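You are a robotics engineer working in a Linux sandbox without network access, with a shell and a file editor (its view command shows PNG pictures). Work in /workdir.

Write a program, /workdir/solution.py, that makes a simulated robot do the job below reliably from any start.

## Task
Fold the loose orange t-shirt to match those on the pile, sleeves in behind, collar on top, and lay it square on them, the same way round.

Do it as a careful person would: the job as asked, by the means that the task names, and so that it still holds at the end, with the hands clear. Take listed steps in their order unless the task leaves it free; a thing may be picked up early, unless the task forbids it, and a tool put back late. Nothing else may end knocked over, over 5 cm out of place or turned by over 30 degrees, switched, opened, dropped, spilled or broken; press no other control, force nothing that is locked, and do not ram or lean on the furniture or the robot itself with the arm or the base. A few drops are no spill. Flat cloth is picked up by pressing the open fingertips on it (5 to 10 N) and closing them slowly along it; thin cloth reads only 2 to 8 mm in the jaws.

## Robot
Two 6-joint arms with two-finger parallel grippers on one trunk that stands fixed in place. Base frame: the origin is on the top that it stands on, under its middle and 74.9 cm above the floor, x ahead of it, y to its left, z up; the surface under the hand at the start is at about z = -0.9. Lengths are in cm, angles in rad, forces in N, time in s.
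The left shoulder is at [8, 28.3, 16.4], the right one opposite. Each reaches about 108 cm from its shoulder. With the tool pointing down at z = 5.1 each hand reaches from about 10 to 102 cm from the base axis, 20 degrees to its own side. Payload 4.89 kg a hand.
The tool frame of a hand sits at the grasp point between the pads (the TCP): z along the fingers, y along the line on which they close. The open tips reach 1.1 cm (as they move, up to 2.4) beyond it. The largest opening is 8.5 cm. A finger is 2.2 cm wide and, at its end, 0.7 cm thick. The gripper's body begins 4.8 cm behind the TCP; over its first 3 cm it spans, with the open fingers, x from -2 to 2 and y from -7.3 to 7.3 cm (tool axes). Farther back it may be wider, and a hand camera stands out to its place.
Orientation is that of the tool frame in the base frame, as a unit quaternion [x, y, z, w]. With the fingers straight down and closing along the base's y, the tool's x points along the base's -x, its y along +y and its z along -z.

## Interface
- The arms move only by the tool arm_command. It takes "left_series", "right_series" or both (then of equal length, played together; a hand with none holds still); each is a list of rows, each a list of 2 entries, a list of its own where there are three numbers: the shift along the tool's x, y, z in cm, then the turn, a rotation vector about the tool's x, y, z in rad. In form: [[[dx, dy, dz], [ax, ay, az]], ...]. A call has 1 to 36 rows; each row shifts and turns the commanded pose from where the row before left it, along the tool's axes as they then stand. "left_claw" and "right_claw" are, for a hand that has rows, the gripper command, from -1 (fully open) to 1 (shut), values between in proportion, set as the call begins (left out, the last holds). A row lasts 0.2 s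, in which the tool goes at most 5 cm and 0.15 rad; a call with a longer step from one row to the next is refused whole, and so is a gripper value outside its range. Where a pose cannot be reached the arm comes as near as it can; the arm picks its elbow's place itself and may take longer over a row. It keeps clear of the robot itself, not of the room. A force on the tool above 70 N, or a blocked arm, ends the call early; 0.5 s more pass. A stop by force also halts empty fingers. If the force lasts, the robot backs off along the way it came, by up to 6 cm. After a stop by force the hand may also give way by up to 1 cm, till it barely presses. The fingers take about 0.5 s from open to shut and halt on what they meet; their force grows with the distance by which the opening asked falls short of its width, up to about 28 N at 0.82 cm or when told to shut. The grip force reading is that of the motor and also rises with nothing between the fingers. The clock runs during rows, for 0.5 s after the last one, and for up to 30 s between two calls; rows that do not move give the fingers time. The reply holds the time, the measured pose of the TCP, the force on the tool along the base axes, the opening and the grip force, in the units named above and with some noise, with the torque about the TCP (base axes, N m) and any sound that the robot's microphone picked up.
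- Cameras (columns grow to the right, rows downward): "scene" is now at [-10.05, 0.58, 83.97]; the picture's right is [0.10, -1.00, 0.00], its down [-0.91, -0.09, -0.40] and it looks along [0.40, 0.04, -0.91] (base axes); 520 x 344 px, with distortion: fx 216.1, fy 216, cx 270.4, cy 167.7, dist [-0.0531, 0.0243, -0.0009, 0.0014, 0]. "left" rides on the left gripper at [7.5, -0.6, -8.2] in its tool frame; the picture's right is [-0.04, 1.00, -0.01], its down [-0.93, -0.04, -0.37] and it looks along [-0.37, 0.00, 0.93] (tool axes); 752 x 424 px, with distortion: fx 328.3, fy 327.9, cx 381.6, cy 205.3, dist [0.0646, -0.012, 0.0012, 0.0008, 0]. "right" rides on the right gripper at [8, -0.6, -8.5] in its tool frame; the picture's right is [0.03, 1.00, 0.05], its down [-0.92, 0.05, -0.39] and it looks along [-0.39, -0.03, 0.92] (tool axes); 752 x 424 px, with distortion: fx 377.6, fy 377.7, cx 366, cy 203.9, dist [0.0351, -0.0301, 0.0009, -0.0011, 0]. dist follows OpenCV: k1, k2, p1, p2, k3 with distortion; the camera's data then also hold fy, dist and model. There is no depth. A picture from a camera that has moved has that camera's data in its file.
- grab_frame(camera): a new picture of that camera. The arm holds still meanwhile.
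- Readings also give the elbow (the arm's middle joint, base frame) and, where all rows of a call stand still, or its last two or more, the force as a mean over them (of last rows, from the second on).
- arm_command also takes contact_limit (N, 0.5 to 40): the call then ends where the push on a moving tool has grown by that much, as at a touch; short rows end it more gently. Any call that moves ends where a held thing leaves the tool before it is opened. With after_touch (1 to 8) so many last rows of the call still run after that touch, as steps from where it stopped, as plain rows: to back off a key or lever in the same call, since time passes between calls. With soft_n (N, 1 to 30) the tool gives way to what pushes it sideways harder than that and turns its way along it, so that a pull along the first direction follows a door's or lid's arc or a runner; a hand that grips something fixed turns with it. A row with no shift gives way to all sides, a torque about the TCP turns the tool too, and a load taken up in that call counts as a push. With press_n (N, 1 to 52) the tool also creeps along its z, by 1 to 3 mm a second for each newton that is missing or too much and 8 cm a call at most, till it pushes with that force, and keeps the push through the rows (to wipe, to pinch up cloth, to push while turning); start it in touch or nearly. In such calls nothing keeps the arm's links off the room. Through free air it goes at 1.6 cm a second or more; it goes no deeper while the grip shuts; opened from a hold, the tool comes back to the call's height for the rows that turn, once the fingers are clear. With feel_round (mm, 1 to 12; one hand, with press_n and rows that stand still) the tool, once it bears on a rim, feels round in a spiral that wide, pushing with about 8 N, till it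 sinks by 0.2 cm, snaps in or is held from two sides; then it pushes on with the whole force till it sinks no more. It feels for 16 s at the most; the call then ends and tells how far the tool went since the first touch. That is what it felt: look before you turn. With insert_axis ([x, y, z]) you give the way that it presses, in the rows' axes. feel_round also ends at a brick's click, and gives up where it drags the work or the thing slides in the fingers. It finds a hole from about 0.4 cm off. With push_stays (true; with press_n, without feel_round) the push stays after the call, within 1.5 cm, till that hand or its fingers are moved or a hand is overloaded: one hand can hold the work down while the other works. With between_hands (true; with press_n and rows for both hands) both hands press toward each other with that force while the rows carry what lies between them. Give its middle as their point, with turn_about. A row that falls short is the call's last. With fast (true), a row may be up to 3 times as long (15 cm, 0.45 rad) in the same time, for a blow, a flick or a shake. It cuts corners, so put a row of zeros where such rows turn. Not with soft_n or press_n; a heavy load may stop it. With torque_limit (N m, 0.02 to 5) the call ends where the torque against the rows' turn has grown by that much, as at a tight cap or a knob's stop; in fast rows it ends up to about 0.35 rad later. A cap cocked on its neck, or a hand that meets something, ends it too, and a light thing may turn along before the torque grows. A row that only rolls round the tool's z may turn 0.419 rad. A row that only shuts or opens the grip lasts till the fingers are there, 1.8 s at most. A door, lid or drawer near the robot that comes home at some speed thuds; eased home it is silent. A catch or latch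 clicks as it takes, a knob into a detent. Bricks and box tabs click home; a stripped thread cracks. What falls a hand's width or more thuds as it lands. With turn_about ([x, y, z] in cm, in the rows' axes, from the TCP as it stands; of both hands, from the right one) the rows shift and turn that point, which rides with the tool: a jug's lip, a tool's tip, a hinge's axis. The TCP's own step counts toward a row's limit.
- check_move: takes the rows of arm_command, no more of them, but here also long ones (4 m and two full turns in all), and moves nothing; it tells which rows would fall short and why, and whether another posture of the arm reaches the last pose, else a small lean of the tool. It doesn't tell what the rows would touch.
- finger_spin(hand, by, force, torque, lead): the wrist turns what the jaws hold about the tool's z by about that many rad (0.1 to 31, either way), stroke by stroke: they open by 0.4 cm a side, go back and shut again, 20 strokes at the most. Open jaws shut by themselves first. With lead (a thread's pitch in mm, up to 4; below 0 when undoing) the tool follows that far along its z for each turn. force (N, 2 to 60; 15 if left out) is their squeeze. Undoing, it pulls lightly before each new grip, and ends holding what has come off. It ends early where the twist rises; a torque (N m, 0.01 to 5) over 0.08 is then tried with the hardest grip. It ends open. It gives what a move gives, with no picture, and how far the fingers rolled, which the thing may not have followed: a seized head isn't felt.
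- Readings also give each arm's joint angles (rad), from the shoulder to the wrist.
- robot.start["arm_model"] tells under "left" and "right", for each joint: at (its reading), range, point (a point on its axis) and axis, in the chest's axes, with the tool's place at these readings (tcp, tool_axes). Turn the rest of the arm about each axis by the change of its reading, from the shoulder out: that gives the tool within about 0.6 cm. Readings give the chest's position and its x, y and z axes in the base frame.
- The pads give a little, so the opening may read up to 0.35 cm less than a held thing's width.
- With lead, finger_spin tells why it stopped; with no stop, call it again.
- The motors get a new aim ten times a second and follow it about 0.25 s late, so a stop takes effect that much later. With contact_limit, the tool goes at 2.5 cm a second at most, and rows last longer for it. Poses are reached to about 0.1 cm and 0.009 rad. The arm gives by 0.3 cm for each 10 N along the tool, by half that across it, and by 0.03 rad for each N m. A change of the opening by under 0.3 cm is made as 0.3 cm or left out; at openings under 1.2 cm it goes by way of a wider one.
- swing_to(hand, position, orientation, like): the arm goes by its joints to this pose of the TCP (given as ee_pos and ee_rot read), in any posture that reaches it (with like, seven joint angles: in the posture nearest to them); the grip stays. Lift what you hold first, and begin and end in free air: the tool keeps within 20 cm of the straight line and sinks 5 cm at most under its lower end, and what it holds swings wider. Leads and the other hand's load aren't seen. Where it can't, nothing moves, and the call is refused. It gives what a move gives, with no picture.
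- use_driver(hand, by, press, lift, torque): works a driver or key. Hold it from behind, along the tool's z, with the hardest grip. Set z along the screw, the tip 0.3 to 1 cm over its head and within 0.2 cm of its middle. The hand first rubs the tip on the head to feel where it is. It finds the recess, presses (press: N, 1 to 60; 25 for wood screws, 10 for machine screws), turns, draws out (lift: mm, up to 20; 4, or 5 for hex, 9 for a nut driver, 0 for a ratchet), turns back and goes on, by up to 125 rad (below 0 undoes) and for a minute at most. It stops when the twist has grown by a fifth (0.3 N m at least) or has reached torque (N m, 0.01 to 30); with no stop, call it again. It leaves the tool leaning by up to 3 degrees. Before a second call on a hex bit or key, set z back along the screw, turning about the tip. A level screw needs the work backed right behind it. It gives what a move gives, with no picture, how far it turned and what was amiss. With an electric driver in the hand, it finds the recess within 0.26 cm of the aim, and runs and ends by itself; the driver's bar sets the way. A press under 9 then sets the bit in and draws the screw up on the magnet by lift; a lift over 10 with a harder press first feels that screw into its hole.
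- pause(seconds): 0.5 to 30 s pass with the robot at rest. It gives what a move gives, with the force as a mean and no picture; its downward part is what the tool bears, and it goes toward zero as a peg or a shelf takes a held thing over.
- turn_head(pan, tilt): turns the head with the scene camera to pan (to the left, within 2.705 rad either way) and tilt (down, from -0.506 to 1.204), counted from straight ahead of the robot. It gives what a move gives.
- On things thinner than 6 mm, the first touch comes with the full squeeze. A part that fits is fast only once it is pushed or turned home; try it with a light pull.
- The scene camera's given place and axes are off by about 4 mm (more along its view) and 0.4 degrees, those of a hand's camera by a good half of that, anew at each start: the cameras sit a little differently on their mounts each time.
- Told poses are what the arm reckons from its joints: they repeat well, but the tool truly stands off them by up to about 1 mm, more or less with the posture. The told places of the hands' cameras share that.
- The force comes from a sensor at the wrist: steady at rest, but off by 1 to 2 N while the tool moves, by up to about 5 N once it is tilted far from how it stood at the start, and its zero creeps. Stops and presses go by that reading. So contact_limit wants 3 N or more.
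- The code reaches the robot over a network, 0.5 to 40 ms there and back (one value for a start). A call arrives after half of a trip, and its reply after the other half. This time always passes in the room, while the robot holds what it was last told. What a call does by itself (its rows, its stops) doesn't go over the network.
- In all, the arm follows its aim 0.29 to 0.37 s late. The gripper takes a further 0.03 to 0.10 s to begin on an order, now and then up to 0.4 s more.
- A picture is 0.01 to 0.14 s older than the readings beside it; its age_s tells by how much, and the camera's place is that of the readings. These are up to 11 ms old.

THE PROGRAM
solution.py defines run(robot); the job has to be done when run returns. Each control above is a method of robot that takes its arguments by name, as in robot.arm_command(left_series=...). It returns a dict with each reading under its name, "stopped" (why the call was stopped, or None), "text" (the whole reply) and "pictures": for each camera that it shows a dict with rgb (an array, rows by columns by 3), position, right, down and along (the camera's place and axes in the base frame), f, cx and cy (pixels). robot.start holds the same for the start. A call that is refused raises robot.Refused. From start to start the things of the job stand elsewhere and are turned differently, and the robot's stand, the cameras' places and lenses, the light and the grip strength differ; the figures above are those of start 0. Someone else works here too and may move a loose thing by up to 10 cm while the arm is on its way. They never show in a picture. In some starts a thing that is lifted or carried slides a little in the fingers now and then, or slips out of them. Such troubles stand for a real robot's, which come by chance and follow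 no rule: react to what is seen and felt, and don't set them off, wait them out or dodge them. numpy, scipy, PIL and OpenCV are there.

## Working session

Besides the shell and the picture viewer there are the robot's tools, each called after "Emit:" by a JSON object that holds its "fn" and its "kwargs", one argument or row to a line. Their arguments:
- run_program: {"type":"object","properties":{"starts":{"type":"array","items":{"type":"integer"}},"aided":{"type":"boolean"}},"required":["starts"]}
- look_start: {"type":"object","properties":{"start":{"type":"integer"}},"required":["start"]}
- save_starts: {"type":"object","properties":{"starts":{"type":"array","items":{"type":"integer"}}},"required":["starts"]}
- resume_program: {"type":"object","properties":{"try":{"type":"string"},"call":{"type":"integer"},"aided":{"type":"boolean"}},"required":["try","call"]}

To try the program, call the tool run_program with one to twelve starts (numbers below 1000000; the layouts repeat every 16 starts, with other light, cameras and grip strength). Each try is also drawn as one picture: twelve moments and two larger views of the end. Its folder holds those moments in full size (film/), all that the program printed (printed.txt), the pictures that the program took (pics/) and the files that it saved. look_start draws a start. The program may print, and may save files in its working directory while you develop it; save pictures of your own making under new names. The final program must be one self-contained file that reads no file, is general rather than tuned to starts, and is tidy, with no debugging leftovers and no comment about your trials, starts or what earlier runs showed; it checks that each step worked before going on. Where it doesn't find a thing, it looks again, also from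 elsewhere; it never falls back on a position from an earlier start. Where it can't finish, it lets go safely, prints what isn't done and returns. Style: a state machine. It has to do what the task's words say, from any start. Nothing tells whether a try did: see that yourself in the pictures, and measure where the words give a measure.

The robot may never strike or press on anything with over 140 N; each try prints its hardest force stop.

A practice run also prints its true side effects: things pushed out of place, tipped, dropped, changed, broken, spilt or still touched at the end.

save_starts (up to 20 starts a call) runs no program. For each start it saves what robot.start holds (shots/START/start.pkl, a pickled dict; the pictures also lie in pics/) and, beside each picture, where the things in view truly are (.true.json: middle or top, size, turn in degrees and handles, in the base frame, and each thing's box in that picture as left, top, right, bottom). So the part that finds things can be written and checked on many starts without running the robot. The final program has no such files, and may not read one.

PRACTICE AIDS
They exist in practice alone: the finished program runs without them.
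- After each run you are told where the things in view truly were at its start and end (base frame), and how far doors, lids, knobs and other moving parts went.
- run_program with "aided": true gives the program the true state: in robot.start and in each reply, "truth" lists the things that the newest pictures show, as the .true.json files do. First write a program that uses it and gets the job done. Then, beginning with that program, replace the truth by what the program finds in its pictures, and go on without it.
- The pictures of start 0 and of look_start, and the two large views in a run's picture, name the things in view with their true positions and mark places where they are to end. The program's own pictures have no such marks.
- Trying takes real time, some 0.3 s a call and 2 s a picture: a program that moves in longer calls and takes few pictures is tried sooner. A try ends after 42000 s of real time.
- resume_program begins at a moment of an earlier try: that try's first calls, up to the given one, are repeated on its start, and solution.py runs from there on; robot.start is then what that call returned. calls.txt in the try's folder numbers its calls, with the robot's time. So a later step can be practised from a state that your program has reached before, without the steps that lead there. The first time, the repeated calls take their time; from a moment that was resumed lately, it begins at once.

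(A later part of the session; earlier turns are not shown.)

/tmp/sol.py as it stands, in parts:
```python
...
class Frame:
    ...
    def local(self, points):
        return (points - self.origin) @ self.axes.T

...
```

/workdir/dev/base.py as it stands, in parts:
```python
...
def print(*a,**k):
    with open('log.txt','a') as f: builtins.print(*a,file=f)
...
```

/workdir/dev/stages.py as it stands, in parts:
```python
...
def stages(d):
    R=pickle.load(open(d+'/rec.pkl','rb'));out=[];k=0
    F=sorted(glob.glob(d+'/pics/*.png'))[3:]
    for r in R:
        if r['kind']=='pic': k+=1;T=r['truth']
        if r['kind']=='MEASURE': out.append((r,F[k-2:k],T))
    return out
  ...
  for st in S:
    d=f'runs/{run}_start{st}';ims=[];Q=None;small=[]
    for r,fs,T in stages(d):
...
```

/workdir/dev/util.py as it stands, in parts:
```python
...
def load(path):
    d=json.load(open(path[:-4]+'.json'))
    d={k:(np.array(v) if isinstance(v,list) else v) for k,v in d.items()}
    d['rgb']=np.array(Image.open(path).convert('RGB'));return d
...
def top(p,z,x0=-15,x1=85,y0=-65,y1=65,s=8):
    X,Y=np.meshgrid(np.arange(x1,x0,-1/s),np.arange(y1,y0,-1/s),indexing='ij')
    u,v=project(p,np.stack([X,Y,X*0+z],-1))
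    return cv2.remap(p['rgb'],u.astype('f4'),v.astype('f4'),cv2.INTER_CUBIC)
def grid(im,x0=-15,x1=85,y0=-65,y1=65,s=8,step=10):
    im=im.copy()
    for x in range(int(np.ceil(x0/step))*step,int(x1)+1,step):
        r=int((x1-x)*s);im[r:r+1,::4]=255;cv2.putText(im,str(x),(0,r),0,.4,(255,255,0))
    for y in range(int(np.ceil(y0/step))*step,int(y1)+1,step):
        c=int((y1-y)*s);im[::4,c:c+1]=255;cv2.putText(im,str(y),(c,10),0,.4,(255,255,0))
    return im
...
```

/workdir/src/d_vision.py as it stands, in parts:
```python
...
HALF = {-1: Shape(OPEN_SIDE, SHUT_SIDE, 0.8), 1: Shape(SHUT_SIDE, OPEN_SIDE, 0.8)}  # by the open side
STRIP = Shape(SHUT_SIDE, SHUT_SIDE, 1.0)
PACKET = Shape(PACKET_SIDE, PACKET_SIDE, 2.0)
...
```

View /tmp/m.png

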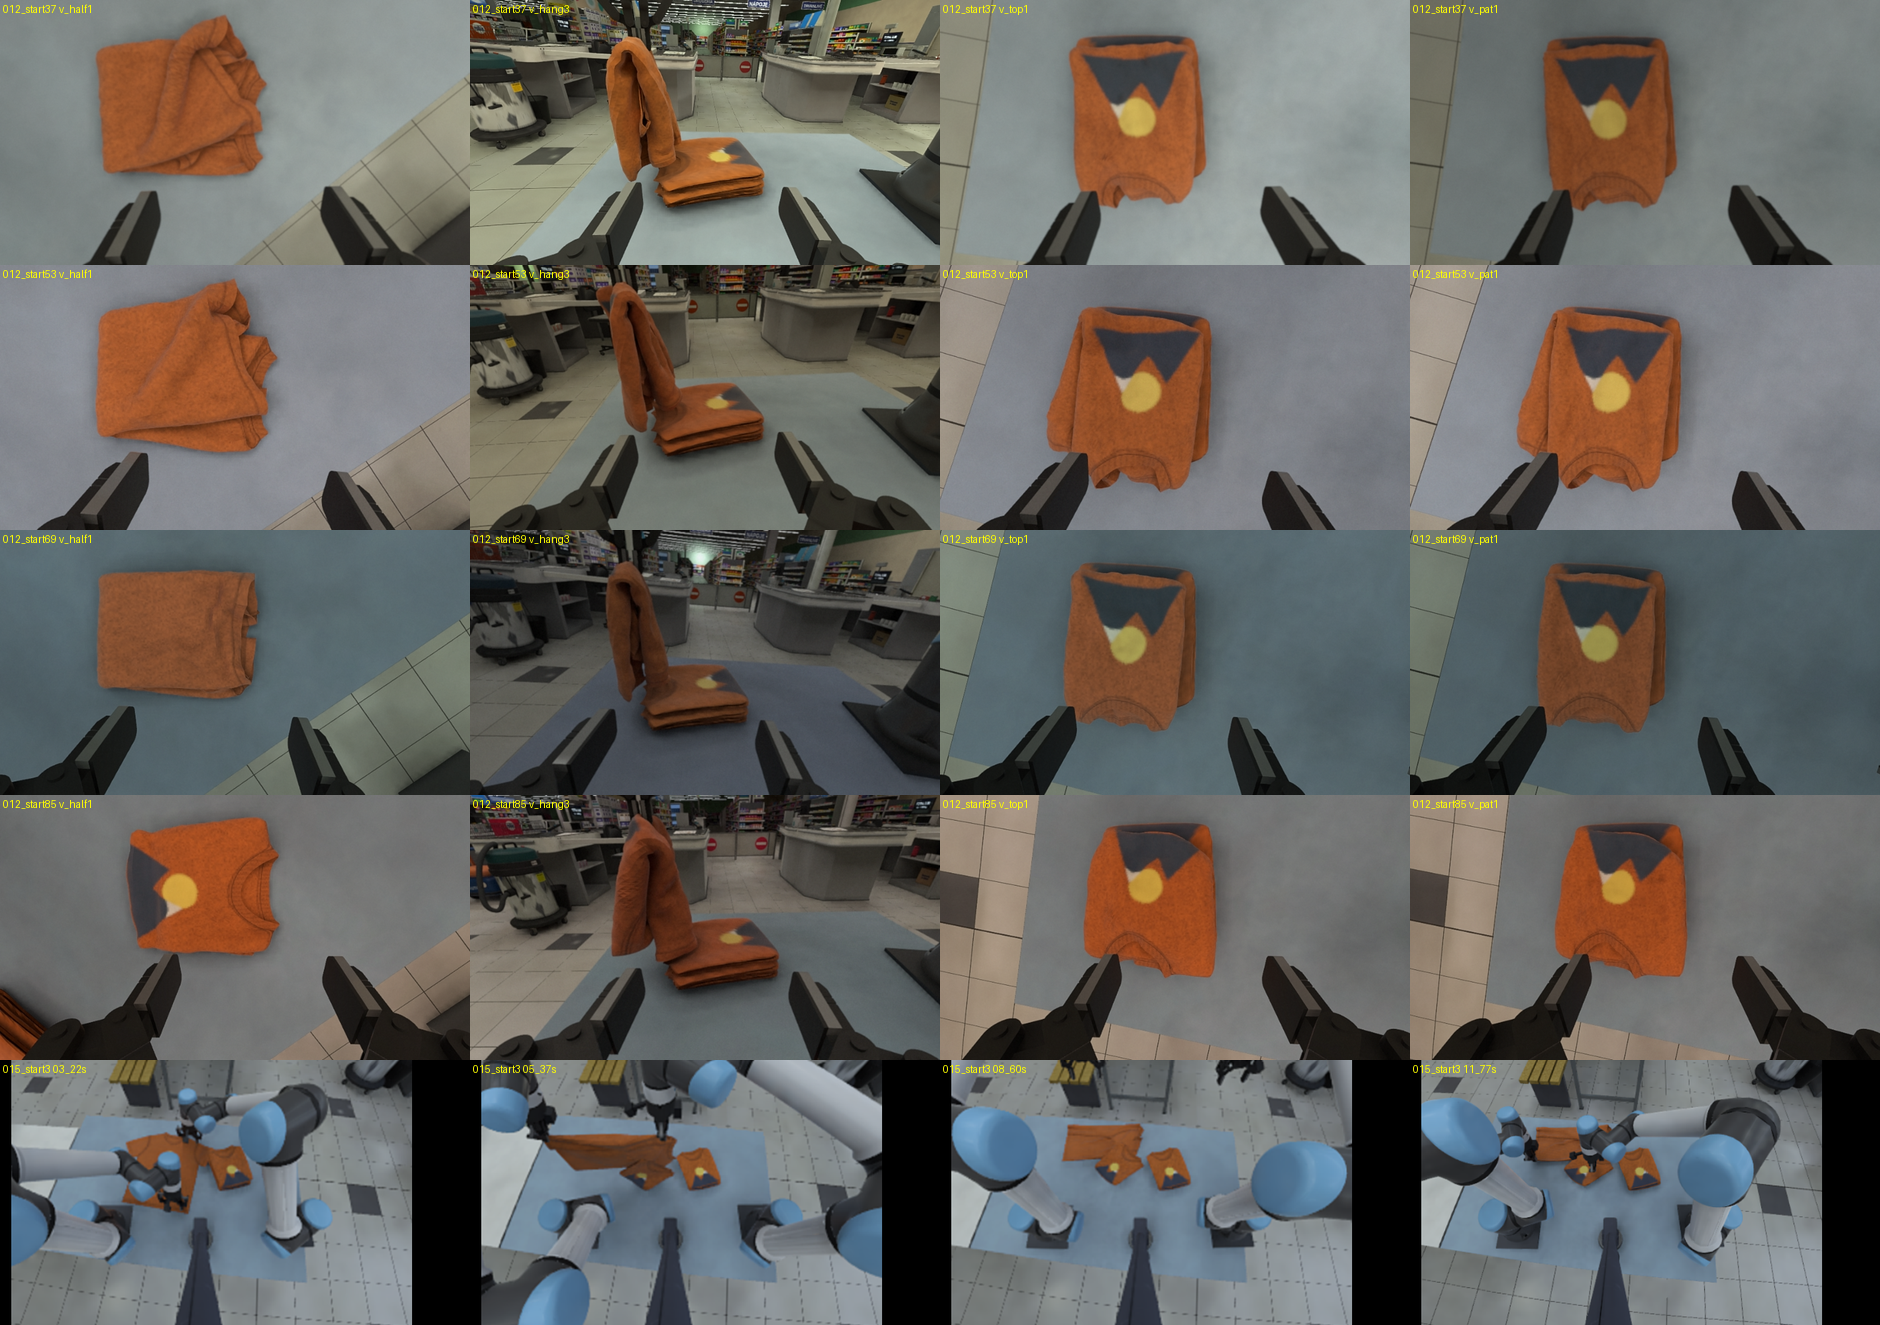

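```bash
cd /workdir; python - <<'E'
import json,sys,glob
for s in (0,3):
  for t in json.load(open(f'shots/{s}/pics/000_scene.true.json'))['things']: print(t)
sys.path.insert(0,'dev')
from util import *
F=sorted(glob.glob('runs/015_start3/pics/*.png'));print(F)
ims=[]
for f in F[3:6]:
    p=load(f);ims.append(grid(top(p,2,20,65,-30,10,14),20,65,-30,10,14))
cv2.imwrite('/tmp/m.png',np.hstack(ims)[...,::-1])
E
ls runs/014_start3
```

```text
{'name': 'orange t-shirt', 'centre': [33.4, 2.9, -0.7], 'corners': [[59.4, -6.2, -0.8], [22.8, 28.5, -0.6], [5.4, -2.5, -0.8], [29.6, -25.3, -0.7]], 'top_z': 0.1, 'own_corners': [[5.4, -2.5, -0.8], [29.6, -25.3, -0.7], [59.4, -6.2, -0.8], [22.8, 28.5, -0.6]], 'lies_open': 1.0, 'neck': [47.3, 17.7, -0.8], 'box': [213, 108, 340, 216]}
{'name': 'folded orange t-shirt', 'centre': [60.5, -28.2, 4.0], 'corners': [[72.9, -24.5, 4.6], [56.3, -16.0, 4.7], [49.2, -35.2, 4.2], [61.6, -41.6, 4.1]], 'top_z': 5.1, 'box': [320, 83, 374, 126]}
{'name': 'folded orange t-shirt', 'centre': [60.0, -27.8, 2.0], 'corners': [[72.3, -24.0, 2.7], [55.6, -15.7, 2.6], [48.8, -35.1, 2.3], [61.4, -41.2, 2.2]], 'top_z': 3.0, 'box': [318, 91, 362, 129]}
{'name': 'folded orange t-shirt', 'centre': [60.3, -28.6, 0.0], 'corners': [[72.7, -25.3, 0.7], [60.0, -15.5, 0.6], [48.8, -35.3, 0.3], [61.1, -42.0, 0.3]], 'top_z': 1.0, 'box': [319, 109, 371, 131]}
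{'name': 'orange t-shirt', 'centre': [37.5, 17.7, -0.2], 'corners': [[53.3, 40.2, -0.2], [17.9, 38.2, -0.5], [11.8, 5.7, -0.5], [44.5, -8.3, 3.5]], 'top_z': 3.9, 'own_corners': [[17.9, 38.2, -0.5], [11.8, 5.7, -0.5], [44.5, -8.3, 3.5], [53.3, 40.2, -0.2]], 'lies_open': 1.0, 'neck': [57.2, 13.9, -0.5], 'box': [242, 129, 365, 249]}
{'name': 'folded orange t-shirt', 'centre': [35.7, -14.9, 4.3], 'corners': [[46.6, -21.7, 4.9], [41.9, -3.7, 4.7], [23.0, -11.1, 4.4], [26.5, -24.6, 4.4]], 'top_z': 5.4, 'box': [342, 197, 401, 268]}
{'name': 'folded orange t-shirt', 'centre': [35.6, -14.3, 2.3], 'corners': [[46.6, -20.9, 2.9], [41.6, -3.1, 2.6], [22.9, -10.7, 2.5], [26.7, -24.1, 2.4]], 'top_z': 3.4, 'box': [339, 206, 383, 267]}
{'name': 'folded orange t-shirt', 'centre': [35.3, -15.0, 0.3], 'corners': [[46.0, -22.1, 1.0], [45.0, -6.0, 0.8], [22.7, -10.9, 0.6], [25.8, -24.5, 0.5]], 'top_z': 1.3, 'box': [337, 220, 386, 271]}
['runs/015_start3/pics/000_left.png', 'runs/015_start3/pics/000_right.png', 'runs/015_start3/pics/000_scene.png', 'runs/015_start3/pics/004_scene.png', 'runs/015_start3/pics/009_left.png', 'runs/015_start3/pics/011_left.png', 'runs/015_start3/pics/019_scene.png', 'runs/015_start3/pics/034_scene.png', 'runs/015_start3/pics/038_left.png', 'runs/015_start3/pics/041_left.png', 'runs/015_start3/pics/048_scene.png']
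T.pkl
calls.txt
film
film.png
pics
printed.txt
solution.py
```

View /tmp/m.png

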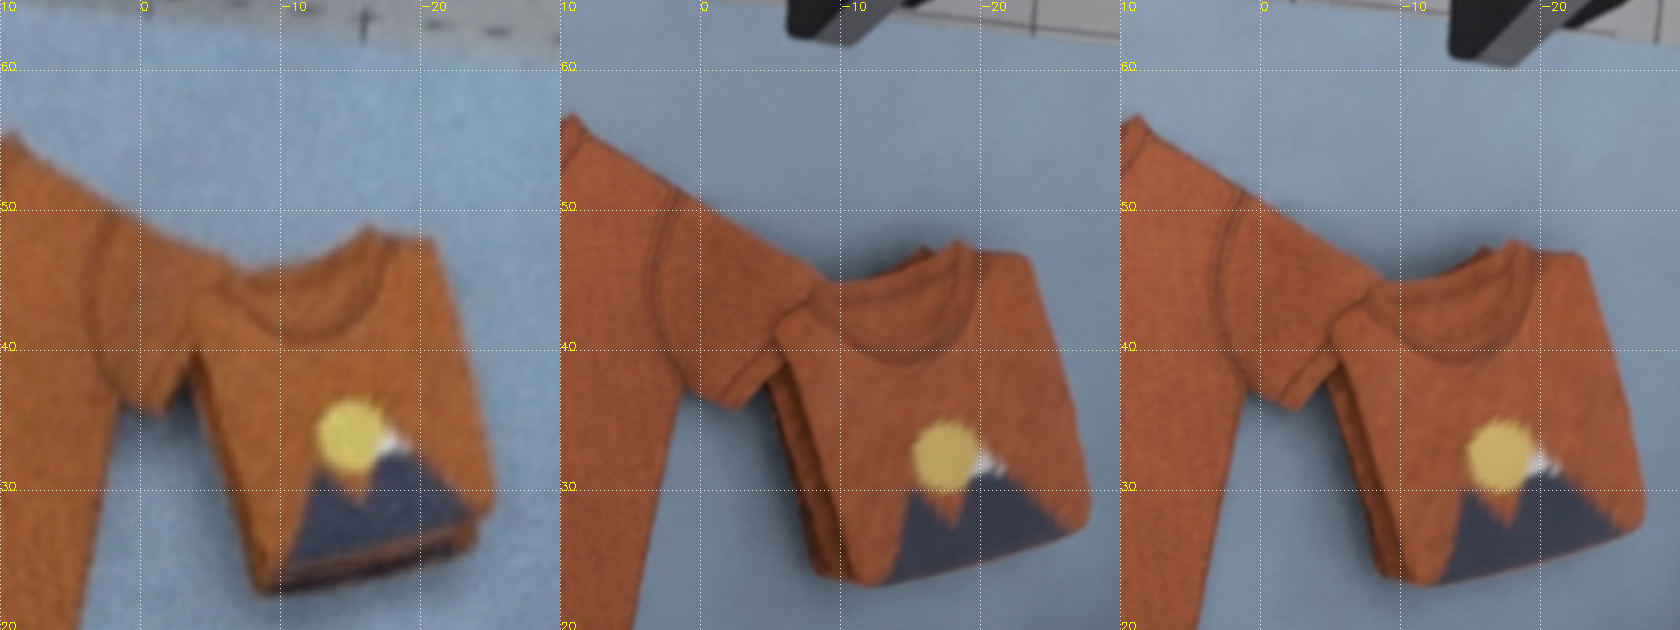

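```bash
cd /workdir; cat > dev/sym.py <<'E'
import sys;sys.path.insert(0,'dev')
from stages import *
for st in S:
  for r,fs,T in stages(f'runs/{run}_start{st}'):
    n=r['shape'];t=[t for t in T or [] if t['name']=='orange t-shirt']
    if n in('PILE','STACK') or not t: continue
    t=t[0];v=np.array([np.cos(r['yaw']),np.sin(r['yaw']),0]);A=np.array([[v[1],-v[0],0],v]);L=lambda p:str(((np.array(p)-r['o'])@A.T).round(1).tolist()).replace(' ','')
    im=local(load(fs[-1]),r['o'],r['yaw'],r['o'][2]+(2 if n=='PACKET' else .8),(-30,30),(0,50),10,g=False).astype(float);m=(im[...,1]<.74*im[...,0])&(im[...,2]<.62*im[...,0])&(im[...,0]>35)
    e=[]
    for l in ((25,33,40) if n=='PACKET' else (3,21,40)):
        x=np.where(m[500-l*10])[0]/10-30
        if n in('STRIP','PACKET'): x=x[abs(x)<13]
        e.append('%.1f..%.1f'%(x.min(),x.max()) if len(x) else '-')
    if n in os.environ.get('N','HALF+ HALF- STRIP PACKET').split(): print(st,n,'neck',L(t['neck']),L(t['own_corners']),*e)
E
N="FACE_UP HALF+ HALF- STRIP PACKET" python dev/sym.py 015 2 4 6 7 10 11 13 15
```

```text
2 FACE_UP neck [0.5,44.0] [[-16.3,0.6],[17.0,0.5],[25.7,35.1],[-24.8,35.2]] -16.4..16.6 -16.4..16.5 -15.5..15.6
2 HALF+ neck [0.3,43.1] [[15.5,0.5],[0.7,1.1],[8.8,35.6],[24.6,34.4]] -6.2..16.7 -6.2..16.4 -6.9..15.1
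2 STRIP neck [0.7,42.4] [[3.7,0.2],[0.4,0.4],[7.9,34.9],[-2.8,33.4]] -6.3..8.8 -6.6..8.7 -7.4..8.7
2 PACKET neck [-0.9,42.3] [[1.0,43.3],[-1.6,43.4],[6.4,34.8],[-4.5,33.8]] -8.6..7.1 -8.7..6.9 -8.8..7.1
4 FACE_UP neck [-0.1,43.3] [[-16.6,-0.3],[16.7,-0.1],[25.1,34.6],[-25.3,34.3]] -16.4..28.5 -16.4..16.5 -15.8..15.8
4 HALF- neck [-0.3,43.2] [[1.7,0.2],[-16.1,-0.0],[-25.1,34.5],[-6.7,35.2]] -16.3..8.3 -16.3..8.2 -15.0..8.7
4 STRIP neck [-0.8,42.6] [[2.0,-0.0],[-1.8,0.0],[2.8,33.3],[-7.2,34.5]] -8.5..8.4 -8.4..8.1 -8.5..8.2
4 PACKET neck [-0.7,42.0] [[2.7,43.2],[-1.6,43.7],[3.1,33.2],[-7.2,34.0]] -8.3..8.3 -8.4..8.4 -8.3..8.6
6 FACE_UP neck [-0.1,43.3] [[-16.6,-0.1],[16.7,-0.1],[25.2,34.6],[-25.2,34.4]] -16.4..16.5 -16.4..16.4 -15.7..15.7
6 HALF+ neck [0.5,43.8] [[15.8,1.1],[-1.7,1.2],[7.5,35.7],[24.2,34.2]] -8.3..16.5 -8.2..16.0 -8.7..15.0
6 STRIP neck [0.5,43.2] [[2.9,1.2],[-1.9,0.8],[6.8,35.2],[-2.5,33.7]] -8.8..8.2 -8.7..8.9 -8.9..9.1
6 PACKET neck [0.0,43.6] [[2.0,42.2],[-2.7,42.2],[6.4,35.7],[-3.0,34.3]] -8.9..9.0 -8.6..8.6 -8.5..8.5
7 FACE_UP neck [-0.1,44.0] [[-16.6,0.6],[16.6,0.6],[25.1,35.3],[-25.3,35.1]] -16.2..16.4 -16.3..16.4 -15.2..15.3
7 HALF+ neck [0.7,43.5] [[16.9,0.6],[-1.0,0.7],[7.4,35.8],[25.4,34.4]] -8.3..16.4 -8.6..16.2 -8.6..15.3
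7 STRIP neck [0.5,42.8] [[1.7,0.3],[-1.5,0.2],[4.4,34.9],[-2.4,32.8]] -8.7..7.3 -8.7..7.3 -8.6..7.2
7 PACKET neck [2.4,42.3] [[4.2,43.1],[1.0,42.8],[5.7,34.3],[-1.3,32.9]] -7.7..8.7 -7.2..8.8 -6.6..8.8
10 FACE_UP neck [0.2,43.3] [[-16.5,-0.2],[16.8,-0.1],[25.3,34.4],[-25.1,34.4]] -16.3..16.4 -16.3..29.9 -15.5..15.4
10 HALF- neck [-0.5,43.5] [[1.5,0.4],[-16.5,0.3],[-25.1,34.4],[-7.0,35.3]] -16.3..8.7 -16.2..8.6 -15.1..8.8
10 STRIP neck [-0.6,42.7] [[1.7,-0.2],[-1.6,0.6],[2.3,33.4],[-7.1,34.5]] -7.7..8.8 -8.1..8.6 -8.5..8.7
10 PACKET neck [-0.4,42.5] [[2.1,43.4],[-1.1,43.2],[3.1,32.8],[-7.2,34.5]] -8.4..8.5 -8.3..8.4 -8.1..8.5
11 FACE_UP neck [0.4,43.4] [[-16.2,-0.0],[17.1,0.1],[25.6,34.7],[-24.8,34.6]] -16.0..16.2 -16.1..16.2 -15.0..14.9
11 HALF+ neck [0.5,44.2] [[16.0,1.1],[-0.9,1.3],[7.2,35.7],[23.6,34.5]] -7.8..16.5 -8.7..16.2 -8.5..14.8
11 STRIP neck [0.2,42.7] [[3.2,0.6],[-0.2,0.2],[7.0,34.4],[-3.3,33.4]] -7.4..8.7 -8.7..8.7 -8.5..8.4
11 PACKET neck [0.1,42.5] [[3.0,43.5],[-2.0,43.9],[6.9,34.3],[-3.7,33.4]] -8.6..8.8 -8.6..8.6 -8.4..8.4
13 FACE_UP neck [0.3,43.4] [[-16.3,-0.0],[17.0,-0.0],[25.6,34.7],[-24.9,34.5]] -16.3..16.4 -16.3..16.4 -15.5..15.5
13 HALF+ neck [0.3,43.3] [[16.6,0.5],[-1.2,0.6],[7.1,34.9],[24.9,34.9]] -7.9..16.5 -8.3..16.3 -8.7..14.6
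13 STRIP neck [0.4,41.8] [[0.7,0.3],[-2.1,-0.3],[7.0,33.4],[-4.7,33.5]] -8.8..7.0 -8.7..7.8 -8.4..8.8
13 PACKET neck [0.4,41.2] [[0.4,43.7],[-3.1,43.5],[7.0,32.9],[-4.8,32.8]] -8.5..8.1 -8.5..8.3 -8.4..8.5
15 FACE_UP neck [-0.1,43.3] [[-16.5,-0.2],[16.8,0.1],[24.9,33.9],[-25.4,34.4]] -16.0..16.6 -16.2..16.4 -15.5..15.2
15 HALF+ neck [-0.1,43.2] [[16.1,0.4],[-2.0,0.6],[6.7,35.5],[24.2,33.8]] -8.3..26.0 -8.3..16.2 -8.6..14.7
15 STRIP neck [-0.1,42.8] [[2.3,0.7],[-2.2,0.4],[6.3,34.7],[-3.9,33.2]] -8.6..8.5 -8.6..8.6 -8.8..8.9
15 PACKET neck [-0.2,42.5] [[2.9,43.5],[-2.7,43.1],[6.1,34.5],[-4.4,33.0]] -8.8..8.8 -8.5..8.5 -8.5..8.5
```

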